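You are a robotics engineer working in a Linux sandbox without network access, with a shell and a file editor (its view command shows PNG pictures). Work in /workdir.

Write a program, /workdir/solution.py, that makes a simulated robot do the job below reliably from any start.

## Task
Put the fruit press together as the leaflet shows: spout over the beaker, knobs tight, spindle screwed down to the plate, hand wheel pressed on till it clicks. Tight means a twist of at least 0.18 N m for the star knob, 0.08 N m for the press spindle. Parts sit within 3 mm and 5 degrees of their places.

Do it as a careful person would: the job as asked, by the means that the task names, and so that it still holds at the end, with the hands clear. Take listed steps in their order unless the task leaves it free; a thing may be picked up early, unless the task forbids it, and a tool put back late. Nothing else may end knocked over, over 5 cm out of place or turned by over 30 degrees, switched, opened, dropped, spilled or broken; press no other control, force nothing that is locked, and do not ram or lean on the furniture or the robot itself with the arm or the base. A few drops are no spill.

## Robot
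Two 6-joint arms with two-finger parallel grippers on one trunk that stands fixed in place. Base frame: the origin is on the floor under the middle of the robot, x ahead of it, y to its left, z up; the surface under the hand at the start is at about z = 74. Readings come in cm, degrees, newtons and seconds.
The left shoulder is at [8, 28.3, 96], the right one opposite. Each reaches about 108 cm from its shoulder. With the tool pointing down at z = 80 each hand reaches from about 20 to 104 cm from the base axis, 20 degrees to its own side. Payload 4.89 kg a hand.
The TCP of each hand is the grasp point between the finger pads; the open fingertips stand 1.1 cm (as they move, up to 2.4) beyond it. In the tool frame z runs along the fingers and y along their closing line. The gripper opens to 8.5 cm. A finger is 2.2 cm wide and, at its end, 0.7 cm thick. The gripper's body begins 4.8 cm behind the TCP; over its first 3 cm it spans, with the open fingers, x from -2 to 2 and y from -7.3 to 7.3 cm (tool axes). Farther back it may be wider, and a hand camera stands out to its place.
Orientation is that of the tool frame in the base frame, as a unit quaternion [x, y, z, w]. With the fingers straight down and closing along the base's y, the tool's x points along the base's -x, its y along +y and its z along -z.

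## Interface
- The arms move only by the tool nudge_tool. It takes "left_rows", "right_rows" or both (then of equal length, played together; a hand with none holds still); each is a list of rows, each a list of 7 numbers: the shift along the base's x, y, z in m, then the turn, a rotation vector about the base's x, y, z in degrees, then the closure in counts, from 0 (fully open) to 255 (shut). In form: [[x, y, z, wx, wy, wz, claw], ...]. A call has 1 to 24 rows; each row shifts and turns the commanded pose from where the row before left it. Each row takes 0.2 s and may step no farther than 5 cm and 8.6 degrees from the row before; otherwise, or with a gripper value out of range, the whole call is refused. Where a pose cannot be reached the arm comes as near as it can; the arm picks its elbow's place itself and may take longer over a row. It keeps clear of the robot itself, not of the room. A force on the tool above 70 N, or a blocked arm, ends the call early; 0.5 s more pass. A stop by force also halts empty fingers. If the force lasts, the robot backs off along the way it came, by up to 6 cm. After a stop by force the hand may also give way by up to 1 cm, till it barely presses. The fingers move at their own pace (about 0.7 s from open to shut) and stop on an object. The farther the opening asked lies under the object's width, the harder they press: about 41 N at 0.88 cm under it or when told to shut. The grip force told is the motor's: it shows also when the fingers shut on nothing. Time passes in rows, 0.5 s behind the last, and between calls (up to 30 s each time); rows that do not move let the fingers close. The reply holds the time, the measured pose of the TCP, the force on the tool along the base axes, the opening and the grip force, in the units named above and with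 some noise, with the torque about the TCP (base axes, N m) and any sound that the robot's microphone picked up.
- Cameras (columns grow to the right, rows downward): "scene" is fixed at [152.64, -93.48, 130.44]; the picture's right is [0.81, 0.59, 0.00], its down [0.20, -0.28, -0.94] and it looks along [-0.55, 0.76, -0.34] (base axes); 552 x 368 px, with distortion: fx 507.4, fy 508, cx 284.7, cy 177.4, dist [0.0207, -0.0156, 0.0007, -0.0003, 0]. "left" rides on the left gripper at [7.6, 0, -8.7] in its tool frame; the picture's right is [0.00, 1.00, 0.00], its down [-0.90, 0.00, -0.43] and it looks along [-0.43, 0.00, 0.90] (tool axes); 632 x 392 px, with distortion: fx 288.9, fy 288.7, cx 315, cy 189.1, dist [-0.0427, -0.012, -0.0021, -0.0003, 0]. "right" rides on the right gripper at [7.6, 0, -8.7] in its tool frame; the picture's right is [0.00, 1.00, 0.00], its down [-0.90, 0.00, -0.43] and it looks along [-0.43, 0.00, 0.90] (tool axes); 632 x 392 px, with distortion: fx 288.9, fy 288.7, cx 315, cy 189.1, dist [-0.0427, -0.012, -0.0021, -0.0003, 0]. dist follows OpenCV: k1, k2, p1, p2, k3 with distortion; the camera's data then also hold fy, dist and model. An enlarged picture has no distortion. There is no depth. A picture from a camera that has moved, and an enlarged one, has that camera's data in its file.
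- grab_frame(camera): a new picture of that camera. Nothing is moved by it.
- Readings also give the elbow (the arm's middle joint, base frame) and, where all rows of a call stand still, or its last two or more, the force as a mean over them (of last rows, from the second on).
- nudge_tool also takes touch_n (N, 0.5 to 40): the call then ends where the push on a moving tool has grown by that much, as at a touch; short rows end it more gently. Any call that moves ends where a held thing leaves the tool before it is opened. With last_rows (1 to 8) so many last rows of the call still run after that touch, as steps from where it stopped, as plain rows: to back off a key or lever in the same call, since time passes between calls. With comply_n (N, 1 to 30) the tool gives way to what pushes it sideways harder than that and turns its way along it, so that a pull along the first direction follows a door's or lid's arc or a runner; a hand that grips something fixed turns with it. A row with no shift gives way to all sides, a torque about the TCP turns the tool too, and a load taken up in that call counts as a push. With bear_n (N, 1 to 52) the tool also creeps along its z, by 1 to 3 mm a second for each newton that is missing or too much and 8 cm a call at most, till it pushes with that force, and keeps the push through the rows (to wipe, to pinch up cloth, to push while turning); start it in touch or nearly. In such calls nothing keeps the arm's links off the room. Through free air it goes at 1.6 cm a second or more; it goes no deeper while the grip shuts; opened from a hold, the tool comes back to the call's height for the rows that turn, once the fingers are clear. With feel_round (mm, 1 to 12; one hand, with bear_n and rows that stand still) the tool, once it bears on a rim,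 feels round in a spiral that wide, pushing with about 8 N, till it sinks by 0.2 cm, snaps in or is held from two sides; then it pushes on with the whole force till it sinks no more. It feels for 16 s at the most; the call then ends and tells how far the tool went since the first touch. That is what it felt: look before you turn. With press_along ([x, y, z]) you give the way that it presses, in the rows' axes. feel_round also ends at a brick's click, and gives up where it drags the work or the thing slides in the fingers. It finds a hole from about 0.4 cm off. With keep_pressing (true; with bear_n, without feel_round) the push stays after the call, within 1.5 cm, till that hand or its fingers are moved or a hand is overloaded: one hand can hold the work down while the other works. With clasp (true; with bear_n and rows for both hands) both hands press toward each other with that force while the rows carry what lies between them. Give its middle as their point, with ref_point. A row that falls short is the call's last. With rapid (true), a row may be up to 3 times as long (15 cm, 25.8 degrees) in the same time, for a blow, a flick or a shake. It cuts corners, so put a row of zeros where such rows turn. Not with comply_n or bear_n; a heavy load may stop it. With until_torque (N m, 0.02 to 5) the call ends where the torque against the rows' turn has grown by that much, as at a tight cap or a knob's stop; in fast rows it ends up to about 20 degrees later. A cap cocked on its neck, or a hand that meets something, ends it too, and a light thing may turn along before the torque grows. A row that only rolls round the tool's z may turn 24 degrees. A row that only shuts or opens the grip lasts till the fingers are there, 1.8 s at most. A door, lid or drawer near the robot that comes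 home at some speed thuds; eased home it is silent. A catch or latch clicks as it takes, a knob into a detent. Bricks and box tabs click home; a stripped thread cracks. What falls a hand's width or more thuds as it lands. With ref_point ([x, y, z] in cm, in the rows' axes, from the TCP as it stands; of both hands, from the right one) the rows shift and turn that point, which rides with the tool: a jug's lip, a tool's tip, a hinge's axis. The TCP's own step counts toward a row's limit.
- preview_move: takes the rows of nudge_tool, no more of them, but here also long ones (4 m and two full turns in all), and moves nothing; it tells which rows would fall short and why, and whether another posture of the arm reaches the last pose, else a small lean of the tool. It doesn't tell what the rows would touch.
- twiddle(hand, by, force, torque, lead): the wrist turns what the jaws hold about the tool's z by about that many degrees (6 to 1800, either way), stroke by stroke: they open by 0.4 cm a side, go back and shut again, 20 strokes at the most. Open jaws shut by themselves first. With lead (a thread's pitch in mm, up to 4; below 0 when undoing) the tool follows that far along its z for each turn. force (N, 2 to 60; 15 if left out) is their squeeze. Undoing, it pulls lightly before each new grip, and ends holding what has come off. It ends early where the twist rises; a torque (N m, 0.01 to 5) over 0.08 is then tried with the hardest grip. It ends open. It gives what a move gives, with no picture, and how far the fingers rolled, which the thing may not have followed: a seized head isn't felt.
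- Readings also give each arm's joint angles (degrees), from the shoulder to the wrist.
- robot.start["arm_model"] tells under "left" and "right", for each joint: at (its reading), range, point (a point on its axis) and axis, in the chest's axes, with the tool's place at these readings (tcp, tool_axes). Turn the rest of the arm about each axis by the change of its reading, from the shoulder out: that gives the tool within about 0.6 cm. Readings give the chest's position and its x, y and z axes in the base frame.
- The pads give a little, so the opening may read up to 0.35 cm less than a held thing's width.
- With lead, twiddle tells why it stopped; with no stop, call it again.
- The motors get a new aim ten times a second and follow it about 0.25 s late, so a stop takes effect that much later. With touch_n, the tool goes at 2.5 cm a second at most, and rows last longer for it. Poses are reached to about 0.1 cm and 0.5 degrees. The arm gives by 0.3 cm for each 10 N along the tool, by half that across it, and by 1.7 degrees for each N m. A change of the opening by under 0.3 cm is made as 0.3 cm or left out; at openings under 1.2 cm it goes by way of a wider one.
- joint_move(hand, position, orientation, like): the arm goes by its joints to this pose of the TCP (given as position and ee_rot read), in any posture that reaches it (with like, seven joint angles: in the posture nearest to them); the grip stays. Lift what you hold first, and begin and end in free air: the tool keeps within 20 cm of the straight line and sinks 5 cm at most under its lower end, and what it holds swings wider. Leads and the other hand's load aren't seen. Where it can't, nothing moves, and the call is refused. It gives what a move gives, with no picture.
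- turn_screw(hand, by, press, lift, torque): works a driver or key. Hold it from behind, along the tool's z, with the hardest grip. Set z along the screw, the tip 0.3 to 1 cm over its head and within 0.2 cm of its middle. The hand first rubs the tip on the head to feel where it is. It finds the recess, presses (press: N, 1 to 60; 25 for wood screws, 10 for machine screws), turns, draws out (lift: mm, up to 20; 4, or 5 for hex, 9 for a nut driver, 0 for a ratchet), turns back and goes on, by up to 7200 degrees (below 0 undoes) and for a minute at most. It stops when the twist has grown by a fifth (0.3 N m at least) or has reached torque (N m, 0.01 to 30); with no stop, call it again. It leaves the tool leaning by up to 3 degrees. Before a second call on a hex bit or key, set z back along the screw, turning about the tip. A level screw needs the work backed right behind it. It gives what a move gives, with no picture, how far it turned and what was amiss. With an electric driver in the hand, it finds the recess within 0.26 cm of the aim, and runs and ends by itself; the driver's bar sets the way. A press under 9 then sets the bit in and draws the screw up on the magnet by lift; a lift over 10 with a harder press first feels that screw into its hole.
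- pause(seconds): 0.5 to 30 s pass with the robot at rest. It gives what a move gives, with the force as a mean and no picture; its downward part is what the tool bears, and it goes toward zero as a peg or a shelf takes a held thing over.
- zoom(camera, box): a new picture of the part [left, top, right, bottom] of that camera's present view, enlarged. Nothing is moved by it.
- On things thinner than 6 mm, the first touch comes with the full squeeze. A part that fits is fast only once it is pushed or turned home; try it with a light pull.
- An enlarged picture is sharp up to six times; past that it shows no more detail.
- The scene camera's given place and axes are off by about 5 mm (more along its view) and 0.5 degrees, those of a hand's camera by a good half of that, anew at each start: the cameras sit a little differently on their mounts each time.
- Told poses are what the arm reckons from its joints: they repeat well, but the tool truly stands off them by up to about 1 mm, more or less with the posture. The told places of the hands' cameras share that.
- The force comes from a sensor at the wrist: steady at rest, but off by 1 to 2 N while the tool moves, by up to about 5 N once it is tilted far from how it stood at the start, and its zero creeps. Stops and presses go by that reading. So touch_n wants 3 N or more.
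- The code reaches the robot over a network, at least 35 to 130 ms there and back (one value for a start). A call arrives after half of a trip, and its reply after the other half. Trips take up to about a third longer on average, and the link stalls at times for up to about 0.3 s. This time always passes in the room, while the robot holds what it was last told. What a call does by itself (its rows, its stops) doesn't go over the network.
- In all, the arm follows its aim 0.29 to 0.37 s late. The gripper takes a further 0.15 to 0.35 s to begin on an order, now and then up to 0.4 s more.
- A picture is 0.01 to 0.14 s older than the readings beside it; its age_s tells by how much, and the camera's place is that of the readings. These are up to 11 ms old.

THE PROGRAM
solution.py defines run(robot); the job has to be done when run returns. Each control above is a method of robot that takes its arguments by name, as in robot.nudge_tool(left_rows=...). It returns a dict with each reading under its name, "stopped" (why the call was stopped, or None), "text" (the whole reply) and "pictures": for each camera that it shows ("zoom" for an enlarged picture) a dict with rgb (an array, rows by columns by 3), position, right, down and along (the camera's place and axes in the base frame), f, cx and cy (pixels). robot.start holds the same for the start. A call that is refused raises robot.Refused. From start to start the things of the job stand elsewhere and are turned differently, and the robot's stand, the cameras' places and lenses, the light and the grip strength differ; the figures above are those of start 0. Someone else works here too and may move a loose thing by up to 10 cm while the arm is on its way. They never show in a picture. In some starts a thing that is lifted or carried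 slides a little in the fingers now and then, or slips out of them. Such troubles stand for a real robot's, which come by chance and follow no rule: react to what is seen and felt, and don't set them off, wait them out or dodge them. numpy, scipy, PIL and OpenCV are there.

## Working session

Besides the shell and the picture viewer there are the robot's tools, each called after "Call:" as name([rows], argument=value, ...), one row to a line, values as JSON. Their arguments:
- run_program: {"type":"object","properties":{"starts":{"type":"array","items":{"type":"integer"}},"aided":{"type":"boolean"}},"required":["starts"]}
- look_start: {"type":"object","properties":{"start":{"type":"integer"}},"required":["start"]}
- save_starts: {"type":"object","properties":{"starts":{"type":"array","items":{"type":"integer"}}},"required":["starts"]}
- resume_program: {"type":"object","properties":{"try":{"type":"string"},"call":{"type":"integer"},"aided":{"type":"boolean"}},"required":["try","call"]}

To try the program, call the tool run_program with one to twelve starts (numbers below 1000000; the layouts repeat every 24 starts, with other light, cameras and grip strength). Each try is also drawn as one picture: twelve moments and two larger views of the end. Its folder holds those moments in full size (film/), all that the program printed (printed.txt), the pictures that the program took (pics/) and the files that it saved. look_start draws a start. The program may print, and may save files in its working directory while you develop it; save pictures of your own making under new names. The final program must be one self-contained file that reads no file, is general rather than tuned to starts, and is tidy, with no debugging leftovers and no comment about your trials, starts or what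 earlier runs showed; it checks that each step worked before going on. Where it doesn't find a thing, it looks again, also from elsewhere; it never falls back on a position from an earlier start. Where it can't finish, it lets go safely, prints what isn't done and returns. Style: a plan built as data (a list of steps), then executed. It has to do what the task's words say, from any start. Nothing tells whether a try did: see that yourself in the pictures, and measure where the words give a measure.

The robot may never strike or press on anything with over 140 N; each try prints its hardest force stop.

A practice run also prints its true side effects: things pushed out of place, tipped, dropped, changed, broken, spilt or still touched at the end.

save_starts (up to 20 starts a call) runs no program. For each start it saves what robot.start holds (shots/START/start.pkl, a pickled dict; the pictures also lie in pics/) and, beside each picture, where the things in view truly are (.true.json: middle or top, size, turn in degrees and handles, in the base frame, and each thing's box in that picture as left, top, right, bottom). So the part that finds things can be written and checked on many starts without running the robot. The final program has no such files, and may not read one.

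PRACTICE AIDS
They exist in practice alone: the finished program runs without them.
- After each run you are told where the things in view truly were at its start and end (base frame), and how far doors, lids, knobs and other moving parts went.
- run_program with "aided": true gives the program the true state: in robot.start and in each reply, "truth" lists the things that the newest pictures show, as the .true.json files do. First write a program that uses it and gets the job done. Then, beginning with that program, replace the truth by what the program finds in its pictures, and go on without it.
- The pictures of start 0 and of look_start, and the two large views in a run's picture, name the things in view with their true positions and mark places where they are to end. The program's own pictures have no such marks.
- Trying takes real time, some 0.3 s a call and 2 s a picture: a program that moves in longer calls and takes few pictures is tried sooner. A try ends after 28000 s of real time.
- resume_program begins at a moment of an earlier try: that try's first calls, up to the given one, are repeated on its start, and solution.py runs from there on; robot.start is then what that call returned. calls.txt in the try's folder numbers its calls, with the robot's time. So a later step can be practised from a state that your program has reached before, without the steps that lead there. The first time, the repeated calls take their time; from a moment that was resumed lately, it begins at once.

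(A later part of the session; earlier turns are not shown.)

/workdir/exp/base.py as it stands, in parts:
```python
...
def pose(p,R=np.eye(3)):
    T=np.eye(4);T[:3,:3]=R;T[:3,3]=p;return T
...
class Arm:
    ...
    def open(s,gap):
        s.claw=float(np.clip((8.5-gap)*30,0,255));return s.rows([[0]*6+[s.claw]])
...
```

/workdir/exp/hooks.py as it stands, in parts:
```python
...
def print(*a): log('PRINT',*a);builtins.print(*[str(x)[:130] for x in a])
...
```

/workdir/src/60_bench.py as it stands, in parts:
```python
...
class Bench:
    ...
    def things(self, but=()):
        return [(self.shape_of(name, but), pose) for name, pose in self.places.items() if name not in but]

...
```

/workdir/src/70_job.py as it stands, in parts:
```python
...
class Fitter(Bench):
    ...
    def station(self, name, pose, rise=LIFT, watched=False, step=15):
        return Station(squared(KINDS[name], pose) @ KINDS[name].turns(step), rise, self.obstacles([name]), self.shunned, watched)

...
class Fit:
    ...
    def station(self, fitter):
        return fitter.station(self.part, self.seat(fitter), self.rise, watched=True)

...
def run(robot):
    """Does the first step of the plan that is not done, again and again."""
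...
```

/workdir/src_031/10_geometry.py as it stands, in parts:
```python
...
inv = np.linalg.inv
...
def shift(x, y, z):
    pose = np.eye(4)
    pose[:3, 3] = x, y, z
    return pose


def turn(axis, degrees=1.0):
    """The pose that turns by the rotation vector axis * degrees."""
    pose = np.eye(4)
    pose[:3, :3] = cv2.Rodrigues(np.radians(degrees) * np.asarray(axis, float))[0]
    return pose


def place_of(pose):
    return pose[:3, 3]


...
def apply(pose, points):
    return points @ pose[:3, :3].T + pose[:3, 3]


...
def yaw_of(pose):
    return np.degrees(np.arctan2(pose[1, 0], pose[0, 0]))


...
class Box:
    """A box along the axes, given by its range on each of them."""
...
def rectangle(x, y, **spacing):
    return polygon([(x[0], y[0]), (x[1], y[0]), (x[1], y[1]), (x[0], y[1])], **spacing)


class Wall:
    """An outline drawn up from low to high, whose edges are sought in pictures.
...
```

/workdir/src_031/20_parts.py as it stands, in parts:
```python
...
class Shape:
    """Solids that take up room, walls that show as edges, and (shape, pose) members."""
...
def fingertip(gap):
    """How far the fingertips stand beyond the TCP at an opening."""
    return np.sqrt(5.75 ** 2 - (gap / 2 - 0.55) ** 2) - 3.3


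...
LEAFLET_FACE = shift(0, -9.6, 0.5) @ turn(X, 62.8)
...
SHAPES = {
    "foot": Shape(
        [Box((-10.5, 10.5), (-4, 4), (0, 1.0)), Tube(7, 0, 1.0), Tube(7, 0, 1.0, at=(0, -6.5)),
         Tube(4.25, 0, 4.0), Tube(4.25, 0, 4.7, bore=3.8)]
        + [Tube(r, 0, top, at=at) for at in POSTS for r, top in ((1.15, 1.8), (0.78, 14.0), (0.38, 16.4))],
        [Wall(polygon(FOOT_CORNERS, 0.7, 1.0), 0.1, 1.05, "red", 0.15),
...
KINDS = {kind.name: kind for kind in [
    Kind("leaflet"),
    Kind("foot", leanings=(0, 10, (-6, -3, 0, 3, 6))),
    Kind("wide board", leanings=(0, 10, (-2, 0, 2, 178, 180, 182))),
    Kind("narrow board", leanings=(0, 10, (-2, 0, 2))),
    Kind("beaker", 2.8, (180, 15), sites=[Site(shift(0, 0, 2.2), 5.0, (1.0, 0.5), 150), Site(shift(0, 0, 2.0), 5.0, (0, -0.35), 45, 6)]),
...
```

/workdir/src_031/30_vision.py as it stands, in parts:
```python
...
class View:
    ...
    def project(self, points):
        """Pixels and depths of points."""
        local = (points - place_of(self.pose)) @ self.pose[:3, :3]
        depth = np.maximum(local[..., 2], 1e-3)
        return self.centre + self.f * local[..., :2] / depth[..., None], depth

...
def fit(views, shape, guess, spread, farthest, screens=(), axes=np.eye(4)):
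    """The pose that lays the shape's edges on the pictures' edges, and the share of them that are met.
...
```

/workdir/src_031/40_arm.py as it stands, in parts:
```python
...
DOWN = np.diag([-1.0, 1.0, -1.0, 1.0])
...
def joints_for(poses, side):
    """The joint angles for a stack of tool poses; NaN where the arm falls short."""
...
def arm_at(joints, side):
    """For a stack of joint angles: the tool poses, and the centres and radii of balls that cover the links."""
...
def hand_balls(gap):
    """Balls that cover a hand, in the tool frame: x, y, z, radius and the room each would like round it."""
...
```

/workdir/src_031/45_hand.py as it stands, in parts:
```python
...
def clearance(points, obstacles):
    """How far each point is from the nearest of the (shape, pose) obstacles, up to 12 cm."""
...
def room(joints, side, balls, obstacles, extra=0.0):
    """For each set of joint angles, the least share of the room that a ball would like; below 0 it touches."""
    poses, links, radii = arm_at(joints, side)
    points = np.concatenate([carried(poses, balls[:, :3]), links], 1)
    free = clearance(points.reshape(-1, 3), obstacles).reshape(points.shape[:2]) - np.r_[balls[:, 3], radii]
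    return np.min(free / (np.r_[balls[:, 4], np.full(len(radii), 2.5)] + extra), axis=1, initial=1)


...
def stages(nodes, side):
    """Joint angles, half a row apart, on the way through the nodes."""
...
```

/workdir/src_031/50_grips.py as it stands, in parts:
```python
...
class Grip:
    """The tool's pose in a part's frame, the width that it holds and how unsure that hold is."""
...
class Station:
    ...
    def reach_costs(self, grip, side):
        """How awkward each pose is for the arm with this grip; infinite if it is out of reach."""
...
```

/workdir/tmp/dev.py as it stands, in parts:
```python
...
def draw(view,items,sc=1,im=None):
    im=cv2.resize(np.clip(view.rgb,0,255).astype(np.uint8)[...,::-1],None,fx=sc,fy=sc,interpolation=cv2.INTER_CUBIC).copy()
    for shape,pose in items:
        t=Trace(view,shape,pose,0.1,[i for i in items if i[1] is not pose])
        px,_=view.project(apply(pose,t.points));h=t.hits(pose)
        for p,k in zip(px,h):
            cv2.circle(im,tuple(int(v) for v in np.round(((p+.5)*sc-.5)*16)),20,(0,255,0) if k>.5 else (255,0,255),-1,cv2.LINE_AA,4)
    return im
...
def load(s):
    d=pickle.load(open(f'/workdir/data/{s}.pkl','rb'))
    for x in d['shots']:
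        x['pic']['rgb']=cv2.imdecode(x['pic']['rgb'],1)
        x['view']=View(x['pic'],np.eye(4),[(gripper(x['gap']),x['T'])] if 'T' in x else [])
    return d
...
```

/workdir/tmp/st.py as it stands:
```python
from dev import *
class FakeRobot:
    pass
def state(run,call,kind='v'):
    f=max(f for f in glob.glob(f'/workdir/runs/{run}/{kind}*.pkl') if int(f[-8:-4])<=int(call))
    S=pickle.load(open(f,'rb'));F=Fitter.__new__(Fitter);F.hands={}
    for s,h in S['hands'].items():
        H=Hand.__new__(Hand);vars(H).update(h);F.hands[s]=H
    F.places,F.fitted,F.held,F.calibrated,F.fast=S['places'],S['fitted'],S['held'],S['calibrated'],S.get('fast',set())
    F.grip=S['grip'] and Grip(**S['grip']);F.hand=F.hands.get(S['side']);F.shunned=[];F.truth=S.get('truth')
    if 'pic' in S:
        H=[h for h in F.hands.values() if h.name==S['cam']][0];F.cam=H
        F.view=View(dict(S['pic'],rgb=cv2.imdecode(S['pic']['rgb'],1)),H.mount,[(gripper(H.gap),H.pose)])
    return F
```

```bash
cd /workdir && grep -n "stretches = " src_021/*.py src_023/*.py src_025/*.py | cut -c1-200; for f in runs/0*/solution.py; do echo "$(dirname $f | cut -c6-8) $(grep -h -A1 'stretches = ' $f | head -1 | cut -c1-130) $(grep -h 'LEAFLET_FACE = ' $f)"; done | uniq; grep -l -i "leaflet" runs/*/printed.txt | head; ls runs | tr '\n' ' '; grep -n -A6 '"leaflet"' src/35_search.py | cut -c1-200
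```

```text
src_021/40_arm.py:48:    stretches = [(crook / 2 + aside, crook + aside, 5.6, 6), (crook + 1.25 * aside, crook, 6.2, 4), (crook, cuff, 4.4, 14),
src_023/40_arm.py:48:    stretches = [(crook / 2 + aside, crook + aside, 6.3, 6), (crook + 1.3 * aside, crook, 7.2, 4), (crook, cuff, 4.4, 14),
src_025/40_arm.py:48:    stretches = [(crook / 2 + aside, crook + aside, 6.3, 6), (crook + 1.3 * aside, crook, 7.2, 4), (crook, cuff, 4.4, 14),
004  
005  
006  
007  
008  
009  
010  
011  
012  
013     stretches = [(crook / 2 + aside, crook + aside, 5.6, 6), (crook + aside, crook, 5.8, 4), (crook, cuff, 4.2, 14), LEAFLET_FACE = shift(0, -9.6, 0) @ turn(X, 62.8)
014     stretches = [(crook / 2 + aside, crook + aside, 5.6, 6), (crook + aside, crook, 5.8, 4), (crook, cuff, 4.2, 14), LEAFLET_FACE = shift(0, -9.6, 0) @ turn(X, 62.8)
015     stretches = [(crook / 2 + aside, crook + aside, 5.6, 6), (crook + 1.25 * aside, crook, 6.2, 4), (crook, cuff, 4.4, 14), LEAFLET_FACE = shift(0, -9.6, 0.5) @ turn(X, 62.8)
016     stretches = [(crook / 2 + aside, crook + aside, 5.6, 6), (crook + 1.25 * aside, crook, 6.2, 4), (crook, cuff, 4.4, 14), LEAFLET_FACE = shift(0, -9.6, 0.5) @ turn(X, 62.8)
017  
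018  
019  
020  
021     stretches = [(crook / 2 + aside, crook + aside, 5.6, 6), (crook + 1.25 * aside, crook, 6.2, 4), (crook, cuff, 4.4, 14), LEAFLET_FACE = shift(0, -9.6, 0.5) @ turn(X, 62.8)
022     stretches = [(crook / 2 + aside, crook + aside, 6.3, 6), (crook + 1.3 * aside, crook, 7.2, 4), (crook, cuff, 4.4, 14), LEAFLET_FACE = shift(0, -9.6, 0.5) @ turn(X, 62.8)
023     stretches = [(crook / 2 + aside, crook + aside, 6.3, 6), (crook + 1.3 * aside, crook, 7.2, 4), (crook, cuff, 4.4, 14), LEAFLET_FACE = shift(0, -9.6, 0.5) @ turn(X, 62.8)
024     stretches = [(crook / 2 + aside, crook + aside, 6.3, 6), (crook + 1.3 * aside, crook, 7.2, 4), (crook, cuff, 4.4, 14), LEAFLET_FACE = shift(0, -9.6, 0.5) @ turn(X, 62.8)
025     stretches = [(crook / 2 + aside, crook + aside, 6.3, 6), (crook + 1.3 * aside, crook, 7.2, 4), (crook, cuff, 4.4, 14), LEAFLET_FACE = shift(0, -9.6, 0.5) @ turn(X, 62.8)
026     stretches = [(crook / 2 + aside, crook + aside, 6.3, 6), (crook + 1.3 * aside, crook, 7.2, 4), (crook, cuff, 4.4, 14), LEAFLET_FACE = shift(0, -9.6, 0.5) @ turn(X, 62.8)
027     stretches = [(crook / 2 + aside, crook + aside, 6.3, 6), (crook + 1.3 * aside, crook, 7.2, 4), (crook, cuff, 4.4, 14), LEAFLET_FACE = shift(0, -9.6, 0.5) @ turn(X, 62.8)
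028     stretches = [(crook / 2 + aside, crook + aside, 6.3, 6), (crook + 1.3 * aside, crook, 7.2, 4), (crook, cuff, 4.4, 14), LEAFLET_FACE = shift(0, -9.6, 0.5) @ turn(X, 62.8)
029     stretches = [(crook / 2 + aside, crook + aside, 6.3, 6), (crook + 1.3 * aside, crook, 7.2, 4), (crook, cuff, 4.4, 14), LEAFLET_FACE = shift(0, -9.6, 0.5) @ turn(X, 62.8)
030     stretches = [(crook / 2 + aside, crook + aside, 6.3, 6), (crook + 1.3 * aside, crook, 7.2, 4), (crook, cuff, 4.4, 14), LEAFLET_FACE = shift(0, -9.6, 0.5) @ turn(X, 62.8)
031     stretches = [(crook / 2 + aside, crook + aside, 6.3, 6), (crook + 1.3 * aside, crook, 7.2, 4), (crook, cuff, 4.4, 14), LEAFLET_FACE = shift(0, -9.6, 0.5) @ turn(X, 62.8)
032     stretches = [(crook / 2 + aside, crook + aside, 6.3, 6), (crook + 1.3 * aside, crook, 7.2, 4), (crook, cuff, 4.4, 14), LEAFLET_FACE = shift(0, -9.6, 0.5) @ turn(X, 62.8)
033     stretches = [(crook / 2 + aside, crook + aside, 6.3, 6), (crook + 1.3 * aside, crook, 7.2, 4), (crook, cuff, 4.4, 14), LEAFLET_FACE = shift(0, -9.6, 0.5) @ turn(X, 62.8)
034     stretches = [(crook / 2 + aside, crook + aside, 6.3, 6), (crook + 1.3 * aside, crook, 7.2, 4), (crook, cuff, 4.4, 14), LEAFLET_FACE = shift(0, -9.6, 0.5) @ turn(X, 62.8)
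runs/004_start22/printed.txt
runs/005_start23/printed.txt
003_start1 004_start22 005_start23 006_start23 007_start9 008_start9 009_start9 010_start9 011_start9 012_start9 013_start10 013_start4 013_start9 014_start0 014_start10 014_start11 014_start13 014_start14 014_start17 014_start19 014_start2 014_start20 014_start21 014_start22 014_start23 015_start0 015_start13 015_start23 015_start9 016_start23 017_start23 018_start23 019_start23 020_start23 021_start0 021_start10 021_start14 021_start17 021_start2 021_start20 021_start22 021_start4 022_start0 022_start10 022_start11 022_start13 022_start17 022_start19 022_start2 022_start20 022_start21 022_start23 022_start4 022_start9 023_start0 023_start10 023_start11 023_start17 023_start2 023_start20 023_start21 023_start4 024_start1 024_start12 024_start15 024_start3 024_start5 024_start6 024_start7 024_start8 025_start10 025_start13 025_start14 025_start16 025_start18 025_start19 025_start23 025_start8 026_start14 027_start8 028_start8 029_start8 030_start8 031_start8 032_start24 032_start25 032_start26 032_start27 032_start28 032_start29 032_start38 032_start44 033_start38 034_start30 034_start31 034_start32 034_start33 034_start34 034_start35 034_start36 034_start38 36:    "leaflet": (range(0, 360, 4), [
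37-        ("red", printed((-14.8, 20.1), (-5, 19.8), (-2, 23.8), (5.5, 20), (15.5, 19.8), (-4, 10.6), (6, 10.6),
38-                        (16, 10.6), (-17, 1), (-2, 1.5), (10, 5.3), (15.5, 5.3))),
39-        ("pale", printed(*itertools.product((-8.7, 1.2, 8.8, 18.6), (13, 22)), (-7.5, 3), (3, 3), (7, 3), (18.5, 3)))]),
40-    "foot": (range(0, 360, 4), patch("red", polygon(FOOT_CORNERS, 3, 0.7), 1.0, 0.7)
41-             + [("not red", np.array([(x, y, 1.5) for x, y in POSTS]))]),
42-    "wide board": (range(0, 360, 3), patch("blue", rectangle((-11, 11), (-15.5, 15.5), step=3, spare=1), 0.5, 0.8)
```

```bash
cd /workdir/tmp && cat > far6.py <<'E'
from st import *
def study(run,call,name,point=None):
    F=state(run,call,'state');F.lain_low=set()
    if point is not None: F.places[name]=shift(*point)
    kind=KINDS[name];S=F.station(name,F.places[name],step=5)
    names=['table']+[n for n in F.places if n!=name];print(run,names)
    for sway in (0,7,14,20):
      for pitch in (30,38,45,52,60):
        R=[]
        for site in kind.sites[:1]:
          for depth,s1,s2 in itertools.product(site.depths,(1,-1),(1,-1)):
            g=Grip(site.pose@turn(Y,s1*pitch)@turn(X,s2*sway)@DOWN@shift(0,0,depth-fingertip(site.width)),site.width)
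            ok=np.isfinite(S.reach_costs(g,1))
            if ok.any():
                sh=np.array([[room(joints_for(st[ok],1),1,hand_balls(gap),[o]) for st,gap in S.stages(g)] for o in S.obstacles])
                i=sh.min((0,1)).argmax();R.append((sh[...,i].min(),depth,s1,sh[...,i].min(1).round(2).tolist(),sh[1,:,i].round(2).tolist()))
        if R and max(R)[0]>-.4: print(sway,pitch,'%.2f'%max(R)[0],*max(R)[1:])
study('034_start34',420,'second knob')
study('032_start44',130,'beaker',(108.8,20.5,74))
E
python far6.py; grep -h "pick " ../runs/02[3-6]*/log.txt ../runs/03*/log.txt | awk '{for(i=1;i<=NF;i++) if($i=="cost" && $(i+1)>22) print}' | cut -d']' -f2 | sort | head -40
```

```text
034_start34 ['table', 'leaflet', 'foot', 'wide board', 'narrow board', 'wheel', 'spindle']
0 38 -0.06 0.3 -1 [1.0, -0.06, 1.0, 1.0, 1.0, 1.0, 0.23] [-0.06, -0.06, 0.28, 1.0, 0.07]
0 45 -0.08 0.6 1 [0.1, -0.08, 1.0, 1.0, 1.0, 1.0, 1.0] [-0.08, -0.08, 0.12, 1.0, -0.05]
0 52 -0.11 0.9 1 [0.08, -0.11, 1.0, 0.74, 1.0, 0.48, 1.0] [-0.11, -0.11, 0.05, 1.0, -0.05]
7 38 -0.01 0.3 -1 [0.79, -0.01, 1.0, 1.0, 1.0, 1.0, 0.78] [-0.01, -0.01, 0.32, 1.0, 0.1]
7 45 0.15 0.3 1 [0.66, 0.15, 1.0, 1.0, 1.0, 1.0, 1.0] [0.15, 0.15, 0.5, 1.0, 0.35]
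7 52 -0.00 0.3 1 [0.57, -0.0, 1.0, 0.66, 1.0, 0.93, 0.21] [-0.0, -0.0, 0.46, 1.0, 0.38]
14 38 0.07 0.3 1 [0.24, 0.07, 1.0, 1.0, 1.0, 1.0, 1.0] [0.07, 0.07, 0.39, 1.0, 0.19]
14 45 0.15 0.3 1 [0.17, 0.15, 1.0, 1.0, 1.0, 1.0, 0.94] [0.15, 0.15, 0.51, 1.0, 0.37]
14 52 0.14 0.3 1 [0.14, 0.18, 1.0, 0.44, 1.0, 0.87, 0.21] [0.18, 0.18, 0.42, 1.0, 0.35]
20 38 -0.32 0.3 -1 [-0.32, -0.11, 1.0, 0.72, 1.0, 1.0, 0.09] [-0.11, -0.11, 0.44, 1.0, 0.28]
20 45 -0.33 0.3 1 [-0.33, 0.05, 1.0, 1.0, 1.0, 1.0, 1.0] [0.05, 0.05, 0.5, 1.0, 0.38]
20 52 -0.30 0.3 1 [-0.3, -0.02, 1.0, 0.16, 1.0, 0.79, 0.51] [-0.02, -0.02, 0.3, 1.0, 0.26]
032_start44 ['table', 'leaflet', 'foot', 'wide board', 'narrow board', 'pan', 'basket', 'plate', 'beam', 'wheel', 'spindle', 'first knob', 'second knob']
 pick beaker cost 25.3 side 1 pitch 45 w 5.0 gc 7.8 
 pick beaker cost 28.7 side 1 pitch 45 w 5.0 gc 7.8 
 pick second knob cost 43.7 side 1 pitch 38 w 3.5 gc 3.0 
 pick second knob cost 48.9 side 1 pitch 45 w 3.5 gc 1.5 
```

```bash
cd /workdir; python - <<'E'
import pickle
s=pickle.load(open('shots/10/start.pkl','rb'))
print([(j['at'],j['range']) for j in s['arm_model']['left']['joints']] if 'joints' in s['arm_model']['left'] else s['arm_model']['left'])
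E
for r in 021_start10 021_start20 014_start10 014_start20 013_start10; do echo == $r; head -4 runs/$r/printed.txt | cut -c1-200; grep -i "block\|PREVIEW" runs/$r/log.txt 2>/dev/null| head -3 | cut -c1-330; done; grep -h PREVIEW runs/0*/log.txt | cut -d']' -f2- | cut -c1-260 | sort | uniq -c | sort -rn | head -8
```

```text
{'at': [2.06, 4.32, 0.0, 93.28, 97.67, 89.95, 2.05], 'range': [[-170.0, 170.0], [-95.0, 112.0], [0.0, 0.0], [2.0, 164.0], [-66.0, 273.0], [-170.0, 170.0], [-175.0, 175.0]], 'point': [[6.0, 42.0, 0.0], [5.5, 28.21, 0.0], [5.5, 28.21, 0.0], [9.18, 41.18, 42.38], [48.01, 39.78, 37.19], [47.55, 27.09, 37.19], [57.55, 26.72, 27.2]], 'axis': [[0.0, 0.0, -1.0], [0.036, 0.9994, 0.0], [0.0, 0.0, 0.0], [0.036, 0.9994, 0.0], [-0.036, -0.9994, 0.0], [0.9994, -0.036, 0.0011], [-0.0011, 0.0009, 1.0]], 'slides': [False, False, False, False, False, False, False], 'tcp': [57.57, 26.71, 13.0], 'tool_axes': [[-1.0, 0.0003, -0.0011], [0.0003, 1.0, -0.0009], [0.0011, -0.0009, -1.0]]}
== 021_start10
fit the pan: the pan cannot be gripped as it lies
fit the pan: the pan cannot be gripped as it lies
fit the pan: the pan cannot be gripped as it lies
fit the pan: the pan cannot be gripped as it lies
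== 021_start20
fit the pan: the pan sits 0.08 cm and 89 degrees off its place
fit the pan: the left hand cannot get where it is needed
fit the pan: the left hand cannot get where it is needed
fit the pan: the left hand cannot get where it is needed
== 014_start10
real 207.37507486343384 1798710865.023626
NUDGE ['the left forearm leant on something, up to 19 N', 'stops so far: 1', 'stopped in row 16 (left hand): the arm was blocked; the commanded pose is now the measured one'] [-9.6, 57.6, 0.0, 70.9, 174.4, 59.1, 153.3] [-21.5, -16.9, 0.0, 109.2, 103.8, 50.4, -72.2]
TROUBLE the left hand did not arrive (stopped in row 16 (left hand): the arm was blocked; the commanded pose is now the measured one) [ -9.56  58.58  71.02 175.25  59.43 153.57] [ -9.6  57.6  70.9 174.4  59.1 153.3]
== 014_start20
real 199.83587169647217 1798710841.9448857
== 013_start10
Traceback (most recent call last):
```

```bash
cd /workdir && grep -i "leant" runs/0*/log.txt | cut -c1-260 | head -12; grep -c -i "leant" runs/02[3-9]*/log.txt runs/03*/log.txt | grep -v ":0"; cat > tmp/far7.py <<'E'
from st import *
F=state('034_start34',420,'state');name='second knob';kind=KINDS[name];S=F.station(name,F.places[name],step=5)
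L=[(SHAPES['leaflet'],F.places['leaflet'])]
for pitch,az in ((38,-4.4),(38,-10),(45,-12),(45,5)):
    t=shift(110.06,24.25,75.45)@turn(Z,az)@turn(Y,-pitch)@DOWN@shift(0,0,.3-fingertip(3.5))
    j=joints_for(t[None],1);_,c,r=arm_at(j,1);d=clearance(c[0],L)-r;i=d.argmin();print(pitch,az,j,i,d[i],c[0,i],apply(inv(L[0][1]@LEAFLET_FACE),c[0,i]))
import json
for f in glob.glob('/workdir/shots/10/pics/*.true.json'):
    T=json.load(open(f));T=T if isinstance(T,list) else list(T.values())[-1]
    print([t for t in T if 'leaflet' in str(t)])
E
cd tmp; python far7.py
```

```text
runs/014_start10/log.txt:NUDGE ['the left forearm leant on something, up to 19 N', 'stops so far: 1', 'stopped in row 16 (left hand): the arm was blocked; the commanded pose is now the measured one'] [-9.6, 57.6, 0.0, 70.9, 174.4, 59.1, 153.3] [-21.5, -16.9, 0
runs/014_start10/log.txt:NUDGE ['the left forearm leant on something, up to 8 N', 'stops so far: 1'] [-8.6, 61.9, 0.0, 45.2, 132.7, 62.2, 165.2] [-21.5, -16.9, 0.0, 109.2, 103.8, 50.4, -72.2]
runs/021_start20/log.txt:[123 232s]   . l 6 {'touch_n': 4} [105.98  29.35  77.58] g 6.42 0 F [-0.7  1.  -0.1] M [-0.12 -0.06 -0.05] q 42.9 -16.4 the left upper arm leant on something, up to 18 N
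runs/021_start20/log.txt:[124 234s]   . l 1  [106.02  29.3   77.58] g 5.02 40 F [-0.3  2.2  3.3] M [-0.21 -0.02 -0.1 ] q 42.8 -16.7 the left upper arm leant on something, up to 19 N
runs/034_start38/log.txt:[345 550s]   . l 10  [70.13  4.52 94.86] g 2.92 46 F [-0.8 -0.5 -1. ] M [ 0.09 -0.03  0.13] q 110.1 -7.5 the left forearm leant on something, up to 6 N
runs/034_start38/log.txt:1
38 -4.4 [[  2.02   86.266  16.718 140.96   88.535  -1.876]] 6 -0.12369850631019474 [47.769 23.096 98.768] [20.748 31.488 -8.177]
38 -10 [[  1.004  85.709  17.828 141.193  84.475  -7.111]] 6 -0.18491334829801342 [48.069 23.84  99.18 ] [21.52  31.754 -7.792]
45 -12 [[  0.33   83.348  27.462 155.212  81.777  -8.309]] 6 -0.32631188975833236 [ 48.113  24.337 100.923] [22.019 33.307 -7.003]
45 5 [[  3.966  85.638  22.599 152.885  96.327   6.366]] 6 0.4904269866488873 [47.071 21.691 99.233] [19.278 32.151 -8.452]
[{'name': 'fruit press leaflet', 'centre': [58.4, 1.4, 87.3], 'size': [42.0, 19.3, 26.5], 'yaw': 85.0, 'tilt': 0, 'foot_top_z': [74.0, 100.5], 'box': [281, 47, 456, 228]}]
[{'name': 'fruit press leaflet', 'centre': [58.4, 1.4, 87.3], 'size': [42.0, 19.3, 26.5], 'yaw': 85.0, 'tilt': 0, 'foot_top_z': [74.0, 100.5], 'box': [315, -172, 587, 182]}]
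[{'name': 'fruit press leaflet', 'centre': [58.4, 1.4, 87.3], 'size': [42.0, 19.3, 26.5], 'yaw': 85.0, 'tilt': 0, 'foot_top_z': [74.0, 100.5], 'box': [36, 28, 290, 186]}]
```

```bash
cd /workdir && sed -n '/^class Trace/,$p' src/30_vision.py; sed -n '/^class Sighting/,$p' src/35_search.py | head -60; grep -n "COLOURS\b" src/30_vision.py | head -3
```

```text
class Trace:
    """The visible edge points of a posed shape, each paired with an edge in the picture within reach."""

    def __init__(self, view, shape, pose, reach, screens=()):
        eye = apply(inv(pose), place_of(view.pose))
        points, across, walls = (np.concatenate(column) for column in zip(*shape.edges(eye)))
        pixels, depth = view.project(apply(pose, points))
        beside = apply(pose, points + 0.05 * across + 0.1 * unit(eye - points))
        shown = view.shows(pixels) & (depth > 3) & ~view.hidden(beside, [(shape, pose), *screens])
        self.view, self.points, self.walls = view, points[shown], walls[shown]
        self.normals = unit(view.project(beside[shown])[0] - pixels[shown])
        self.scale = depth[shown] / view.f
        self.targets, self.strength = pixels[shown], np.zeros(shown.sum())
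        if reach and shown.any():
            self.search(reach)

    def search(self, reach):
        span = np.maximum(reach / self.scale, 2.5)[:, None]
        steps = np.arange(-int(np.median(span)) - 3, int(np.median(span)) + 4)
        profile = self.view.sample(self.targets[:, None] + steps[:, None] * self.normals[:, None])
        slope = norm(np.gradient(np.log(profile + 25), axis=1), axis=2)
        for wall in set(self.walls):
            if wall.colour:
                own = self.walls == wall
                slope[own] = -np.gradient(TINTS[wall.colour](*np.moveaxis(profile[own], 2, 0)), axis=1)
        before, middle, after = slope[:, :-2], slope[:, 1:-1], slope[:, 2:]
        peak = np.where((middle >= before) & (middle > after) & (middle > 0.012), middle, 0)
        strength = peak / (peak + 0.03)
        best = np.arange(len(peak)), np.argmax(strength * np.exp(-(steps[1:-1] / span) ** 2), axis=1)
        bend = np.minimum(before[best] - 2 * middle[best] + after[best], -1e-6)
        offset = steps[1:-1][best[1]] + np.clip((before[best] - after[best]) / (2 * bend), -0.5, 0.5)
        self.targets = self.targets + offset[:, None] * self.normals
        self.strength = strength[best]

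    def errors(self, pose):
        """How far, in cm, each point lies from its edge if the shape has this pose."""
        pixels, _ = self.view.project(apply(pose, self.points))
        return ((pixels - self.targets) * self.normals).sum(1) * self.scale

    def hits(self, pose):
        near = np.exp(-(self.errors(pose) / np.maximum(0.06, 1.2 * self.scale)) ** 2)
        return near * np.minimum(1, 2 * self.strength)


def robust_step(errors, strength, width, count, prior=None):
    """One Gauss-Newton step for errors(step), with outliers played down and prior(step) as a weak pull."""
    def linearise(function):
        base = function(np.zeros(count))
        return np.stack([function(1e-3 * e) - base for e in np.eye(count)], 1) / 1e-3, base

    slopes, base = linearise(errors)
    weight = np.sqrt(strength / (1 + (base / width) ** 2)) / EDGE_DOUBT
    slopes, base = slopes * weight[:, None], base * weight
    if prior:
        more_slopes, more = linearise(prior)
        slopes, base = np.r_[slopes, more_slopes], np.r_[base, more]
    return -np.linalg.solve(slopes.T @ slopes + 1e-3 * np.eye(count), slopes.T @ base)


def stepped(pose, step):
    """The pose shifted by step[:3] and turned on the spot by the rotation vector step[3:]."""
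    return put_at(turn(step[3:]) @ pose, place_of(pose) + step[:3])


def fit(views, shape, guess, spread, farthest, screens=(), axes=np.eye(4)):
    """The pose that lays the shape's edges on the pictures' edges, and the share of them that are met.

    spread tells how far the guess may be off, along and about the axes; farthest, how far away edges are sought.
    """
    pose = guess
    for reach in np.geomspace(farthest, 0.08, 6 + int(4 * farthest)):
        traces = [Trace(view, shape, pose, reach, screens) for view in views]
        strength = np.concatenate([trace.strength for trace in traces])
        if len(strength) < 12:
            return pose, 0.0
        for _ in range(2):
            def errors(step):
                moved = stepped(pose, step)
                return np.concatenate([trace.errors(moved) for trace in traces])

            def prior(step):
                return ((difference(guess, pose) + step.reshape(2, 3)) @ axes[:3, :3]).ravel() / spread

            pose = stepped(pose, robust_step(errors, strength, reach / 2, 6, prior))
    return pose, float(np.concatenate([trace.hits(pose) for trace in traces]).mean())


def calibrate(views, shape, pose):
    """How the camera truly sits on its mount, and the pose of a shape on the table, from several views of it."""
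    mount = np.eye(4)
    for reach in 1.6, 1.2, 0.9, 0.7, 0.5, 0.35, 0.25, 0.18, 0.12, 0.12:
        traces = [Trace(view, shape, pose, reach) for view in views]

        def errors(step):
            for view in views:
                view.pose = view.told @ stepped(mount, step[:6])
            return np.concatenate([trace.errors(stepped(pose, step[6:])) for trace in traces])

        def prior(step):
            moved = stepped(pose, step[6:])
            return np.r_[np.concatenate(difference(np.eye(4), stepped(mount, step[:6]))) / 0.4,
                         (moved[2, 3] - TABLE) / 0.03, moved[2, :2] / 0.001]

        for _ in range(2):
            step = robust_step(errors, np.concatenate([trace.strength for trace in traces]), reach / 2, 12, prior)
            errors(step)
            mount, pose = stepped(mount, step[:6]), stepped(pose, step[6:])
    return mount, pose, float(np.concatenate([trace.hits(pose) for trace in traces]).mean())
class Sighting:
    """Views of a thing near a point, with the screens that may hide it."""

    def __init__(self, views, shape, point, screens):
        self.views, self.shape, self.screens = views, shape, screens
        self.maps = [EdgeMap(view, point) for view in views]

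    def evidence(self, pose):
        return sum(edges.scores(self.shape, pose, np.zeros((1, 3)), self.screens, 2000)[0][0] for edges in self.maps)

    def ranked(self, poses, offsets):
        """The poses, each at the best of the offsets, in the order of how well they meet edges."""
        found = []
        for pose in poses:
            totals, counts = zip(*(edges.scores(self.shape, pose, offsets, self.screens) for edges in self.maps))
            scores = sum(totals) / (sum(counts) + 5)
            found.append((shift(*offsets[scores.argmax()]) @ pose, scores.max()))
        return [pose for pose, _ in sorted(found, key=likeliness, reverse=True)]

    def refined(self, pose, spins, spread, axes=np.eye(4)):
        """The pose, turned about its own axis by the best of the spins and fitted, and its score."""
        pose = max((pose @ turn(Z, spin) for spin in spins), key=self.evidence)
        return fit(self.views, self.shape, pose, spread, 0.4, self.screens, axes)

    def standing(self, kind, spot):
        """The pose of the thing if it stands upright near a spot, and its score."""
        poses = self.ranked([spot @ lean for lean in leanings(0, *kind.leanings[1:])], ASIDE)
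        return max([self.refined(pose, kind.spins, LEVEL) for pose in poses[:2]], key=likeliness)

    def resting(self, kind, spot):
        """The pose of the thing if it rests near a spot, however it lies, and its score."""
        heights = np.arange(0, kind.perch + 0.1, BOARD / 2)
        poses = [set_on(spot[2, 3], self.shape, spot @ lean @ shift(0, 0, -kind.middle)) for lean in leanings(*kind.leanings)]
        poses = self.ranked(poses, np.concatenate([ASIDE + height * Z for height in heights]))
        found = [self.refined(pose, kind.spins, ANY_WAY) for pose in poses[:6]]
        found += [self.standing(kind, shift(0, 0, height) @ spot) for height in heights[::2]]
        best = max(found, key=likeliness)[0]
        found += [self.refined(stepped(best, hop), [0], ANY_WAY) for hop in HOPS]
        sunk = [spot[2, 3] - apply(pose, self.shape.corners)[:, 2].min() for pose, _ in found]
        return max([(pose, score - max(0, depth - 0.35)) for (pose, score), depth in zip(found, sunk)], key=likeliness)
```

```bash
cd /workdir && grep -n -B6 -A3 "leant" runs/034_start38/log.txt | grep -v " fit " | cut -c1-170; ls shots | tr '\n' ' '; ls runs/021_start20 | grep "^v01[12]\|^state01"; grep -B8 -m1 "leant" runs/021_start20/log.txt | cut -c1-150
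```

```text
475-[341 540s] hold spindle t0.1  foot 
476-[342 543s]   . l 3  [70.45  4.81 96.66] g 2.92 46 F [-0.6 -1.1 -0.7] M [ 0.16 -0.04  0.18] q 105.6 -20.6
477-[343 546s]   . l 11 {'touch_n': 4} [70.43  4.79 94.33] g 2.92 46 F [-0.9 -0.9 -0.8] M [ 0.12 -0.09  0.2 ] q 105.4 -20.6
478-[343 546s] dab -0.70 [-0.02 -0.04 -0.7 ]
479-[344 547s]   . l 2  [70.45  4.78 94.66] g 2.92 46 F [-1.1 -0.8 -0.6] M [ 0.13 -0.08  0.21] q 105.4 -20.6
480:[345 550s]   . l 10  [70.13  4.52 94.86] g 2.92 46 F [-0.8 -0.5 -1. ] M [ 0.09 -0.03  0.13] q 110.1 -7.5 the left forearm leant on something, up to 6 N
481-[346 551s]   . l 4  [70.13  4.53 94.86] g 2.92 46 F [-0.4 -0.5 -0.6] M [0.11 0.01 0.11] q 110.1 -7.5
482-[347 554s]   . l 6 {'touch_n': 12} [70.4   5.09 99.12] g 2.92 46 F [-0.3 -0.9 -1.4] M [ 0.06 -0.08  0.12] q 106.0 -21.6
483-[347 554s] put_down 
0 1 10 11 12 13 14 15 16 17 18 19 2 20 21 22 23 3 4 5 6 7 8 9 state0118.pkl
state0143.pkl
state0169.pkl
state0178.pkl
state0180.pkl
state0182.pkl
state0184.pkl
state0186.pkl
v0111.pkl
v0114.pkl
v0117.pkl
v0122.pkl
v0129.pkl
[116 219s]   . l 15  [96.89 18.71 87.64] g 8.51 0 F [ 1.2 -0.6 -0.8] M [0.12 0.09 0.19] q 41.8 -164.3
[117 219s]   settle beaker sc 0.86 [107.04  28.96  74.02] y11.6 t0.0 ERR [0.04 0.06 0.02] truetilt 0
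[118 222s] ===== fit the beaker real 449 cpu 94
[118 222s] fetch beaker 
[118 222s] pick beaker cost 18.7 side 1 pitch 45 w 5.0 gc 2.5
[120 228s]   . l 24  [102.58  30.54  89.08] g 6.42 0 F [-0.1  0.7 -0.6] M [-0.1  -0.04 -0.06] q 56.1 -17.2
[121 229s]   . l 4  [102.57  30.5   80.9 ] g 6.42 0 F [0.1 0.8 0.2] M [-0.1   0.03 -0.08] q 55.9 -16.9
[122 229s]   fit beaker 1 sc 0.70 moved [-0.02  0.06 -0.01] [0.15 0.22 0.02] ERR [0.03 0.12 0.01] truetilt 0
[123 232s]   . l 6 {'touch_n': 4} [105.98  29.35  77.58] g 6.42 0 F [-0.7  1.  -0.1] M [-0.12 -0.06 -0.05] q 42.9 -16.4 the left upper arm leant on so
```

```bash
cd /workdir/tmp && grep -n -A10 "^TINTS" ../src/30_vision.py; cat > lf2.py <<'E'
from st import *
from multiprocessing import Pool
def truth(lay):
    for f in glob.glob(f'/workdir/shots/{lay}/pics/*.true.json'):
        T=json.load(open(f));T=T if isinstance(T,list) else list(T.values())[-1]
        for t in T:
            if 'leaflet' in t['name']: return shift(*t['centre'][:2],74)@turn(Z,t['yaw'])
def survey(run):
    st=sorted(glob.glob(f'/workdir/runs/{run}/state*.pkl'))[1];F=state(run,st[-8:-4],'state');V=[]
    for f in sorted(glob.glob(f'/workdir/runs/{run}/v*.pkl'))[:8]:
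        G=state(run,f[-8:-4]);v=G.view;v.pose=v.told@F.hands[G.cam.side].mount;V.append(v)
    return F,V
FACE=Shape([Box((-21,21),(0,29.7),(-.5,0))],[Wall(rectangle((-21,21),(0,29.7),step=1.0),-.3,0,use='top')])
def one(run):
    F,V=survey(run);T=truth(int(run.split('start')[1])%24)
    if T is None: return
    g=F.places['leaflet']
    p,s=fit(V,FACE,g@LEAFLET_FACE,(1,1,1,2,.05,3),1.5,F.things(['leaflet']))
    r=inv(T)@p;e=inv(T)@g
    if run=='034_start34': cv2.imwrite('m.png',np.vstack([np.hstack([cv2.resize(draw(v,[(FACE,p)]),(632,392)) for v in vs]) for vs in ((V[0],V[2]),(V[4],V[6]))]))
    return f"{run} old {place_of(e)[:2].round(1)} {yaw_of(e):.0f} new {place_of(r).round(2)} {Rotation.from_matrix(r[:3,:3]).as_euler('xyz',degrees=True).round(1)} {s:.2f}"
if __name__=='__main__':
    runs=[f.split('/')[-1] for f in sorted(glob.glob('/workdir/runs/03[24]_*'))]
    for r in Pool(4).map(one,runs): print(r)
E
python lf2.py
```

```text
12:TINTS = {
13-    "red": lambda r, g, b: 1.5 * contrast(r, g),
14-    "wood": lambda r, g, b: contrast(r, b),
15-    "brass": lambda r, g, b: contrast(g, b),
16-    "steel": lambda r, g, b: contrast(b, r),
17-    "blue": lambda r, g, b: contrast(b, r),
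18-    "dark": lambda r, g, b: -0.7 * np.log(np.maximum(r, b) + 12),
19-}
20-
21-
22-class View:
032_start24 old [-0.5  0.5] 2 new [-0.16 -8.83  0.24] [62.8 -0.7  1.3] 0.51
032_start25 old [-0.8  0.7] 1 new [-0.59 -8.77 -0.3 ] [62.8 -0.8  0. ] 0.62
032_start26 old [-0.3  0.7] 1 new [ 0.35 -8.98  0.59] [62.8 -1.8 -0.1] 0.56
032_start27 old [-0.3  0.6] -0 new [ 0.2  -8.98  0.96] [62.8 -1.2  0.6] 0.57
032_start28 old [-0.4  0.6] -2 new [-0.37 -9.17  1.34] [62.8  0.2 -0.8] 0.53
032_start29 old [-0.   0.6] 1 new [-0.06 -9.28  1.21] [62.8  0.4  0.1] 0.67
032_start38 old [-0.2  0.6] 2 new [ 0.06 -9.12  0.74] [62.8 -1.   1. ] 0.48
032_start44 old [-0.1  0.4] -1 new [ 0.58 -9.18  1.07] [62.7 -2.5 -0.1] 0.52
034_start30 old [0.1 0.6] -1 new [ 0.02 -9.09  1.4 ] [62.8  0.2  0. ] 0.47
034_start31 old [-0.6  0.4] 2 new [ 0.2  -9.19  0.68] [62.8 -1.3  0.7] 0.53
034_start32 old [-0.9  0.7] 1 new [-0.38 -8.79 -0.15] [62.8  1.   0.6] 0.59
None
034_start34 old [-0.3  0.8] -1 new [ 0.14 -8.96  1.03] [62.9 -1.7  0.6] 0.53
034_start35 old [-0.1  0.5] -2 new [-0.59 -9.08 -0.7 ] [62.7  1.2 -1.3] 0.58
034_start36 old [-0.5  0.9] -1 new [-0.11 -8.98  1.21] [62.8 -0.5 -0.1] 0.56
034_start38 old [-0.2  0.6] 2 new [ 0.15 -8.96  0.79] [62.8 -1.6 -0.4] 0.52
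```

View /workdir/tmp/m.png

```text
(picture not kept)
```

```bash
cd /workdir/tmp; cat > lf3.py <<'E'
from lf2 import *
from scipy.optimize import least_squares
F,V=survey('034_start34');T=truth(10)
def tri(obs):
    r=least_squares(lambda p:np.concatenate([V[i].project(p[None])[0][0]*[632,392]/V[i].size-px for i,px in obs]),np.array([58,0,90.]))
    return apply(inv(T),r.x),np.abs(r.fun).max().round(1)
for o in ([(0,(303,318)),(2,(322,320))],[(0,(131,197)),(2,(497,217))],[(4,(269,280)),(6,(339,355))],[(4,(473,187)),(6,(160,227))]): print(tri(o))
E
python lf3.py; grep -n -A3 "^def printed\|^LEVEL\|^ASIDE\|^def leanings" ../src/35_search.py | cut -c1-170
```

```text
(array([21.029,  5.399, 26.642]), np.float64(0.7))
(array([21.116, -9.227,  1.112]), np.float64(1.6))
(array([-21.003,   5.575,  26.208]), np.float64(0.6))
(array([-20.72 ,  -9.461,  -0.128]), np.float64(1.1))
30:def printed(*places):
31-    return apply(LEAFLET_FACE, np.c_[np.array(places), np.zeros(len(places))])
32-
33-
--
155:ASIDE = 0.3 * np.array(list(itertools.product(range(-5, 6), range(-5, 6), [0])))
156-HOPS = [sign * hop for hop in np.eye(5, 6) * (0.3, 0.3, 0.4, 5, 5, 0) for sign in (1, -1)]
157-
158-
159:def leanings(most, step, yaws=(0,)):
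160-    """Turns that lean an upright thing in all directions, by up to most degrees."""
161-    for tilt in np.arange(0, most + 1, step):
162-        count = max(1, round(360 * np.sin(np.radians(tilt)) / step))
```

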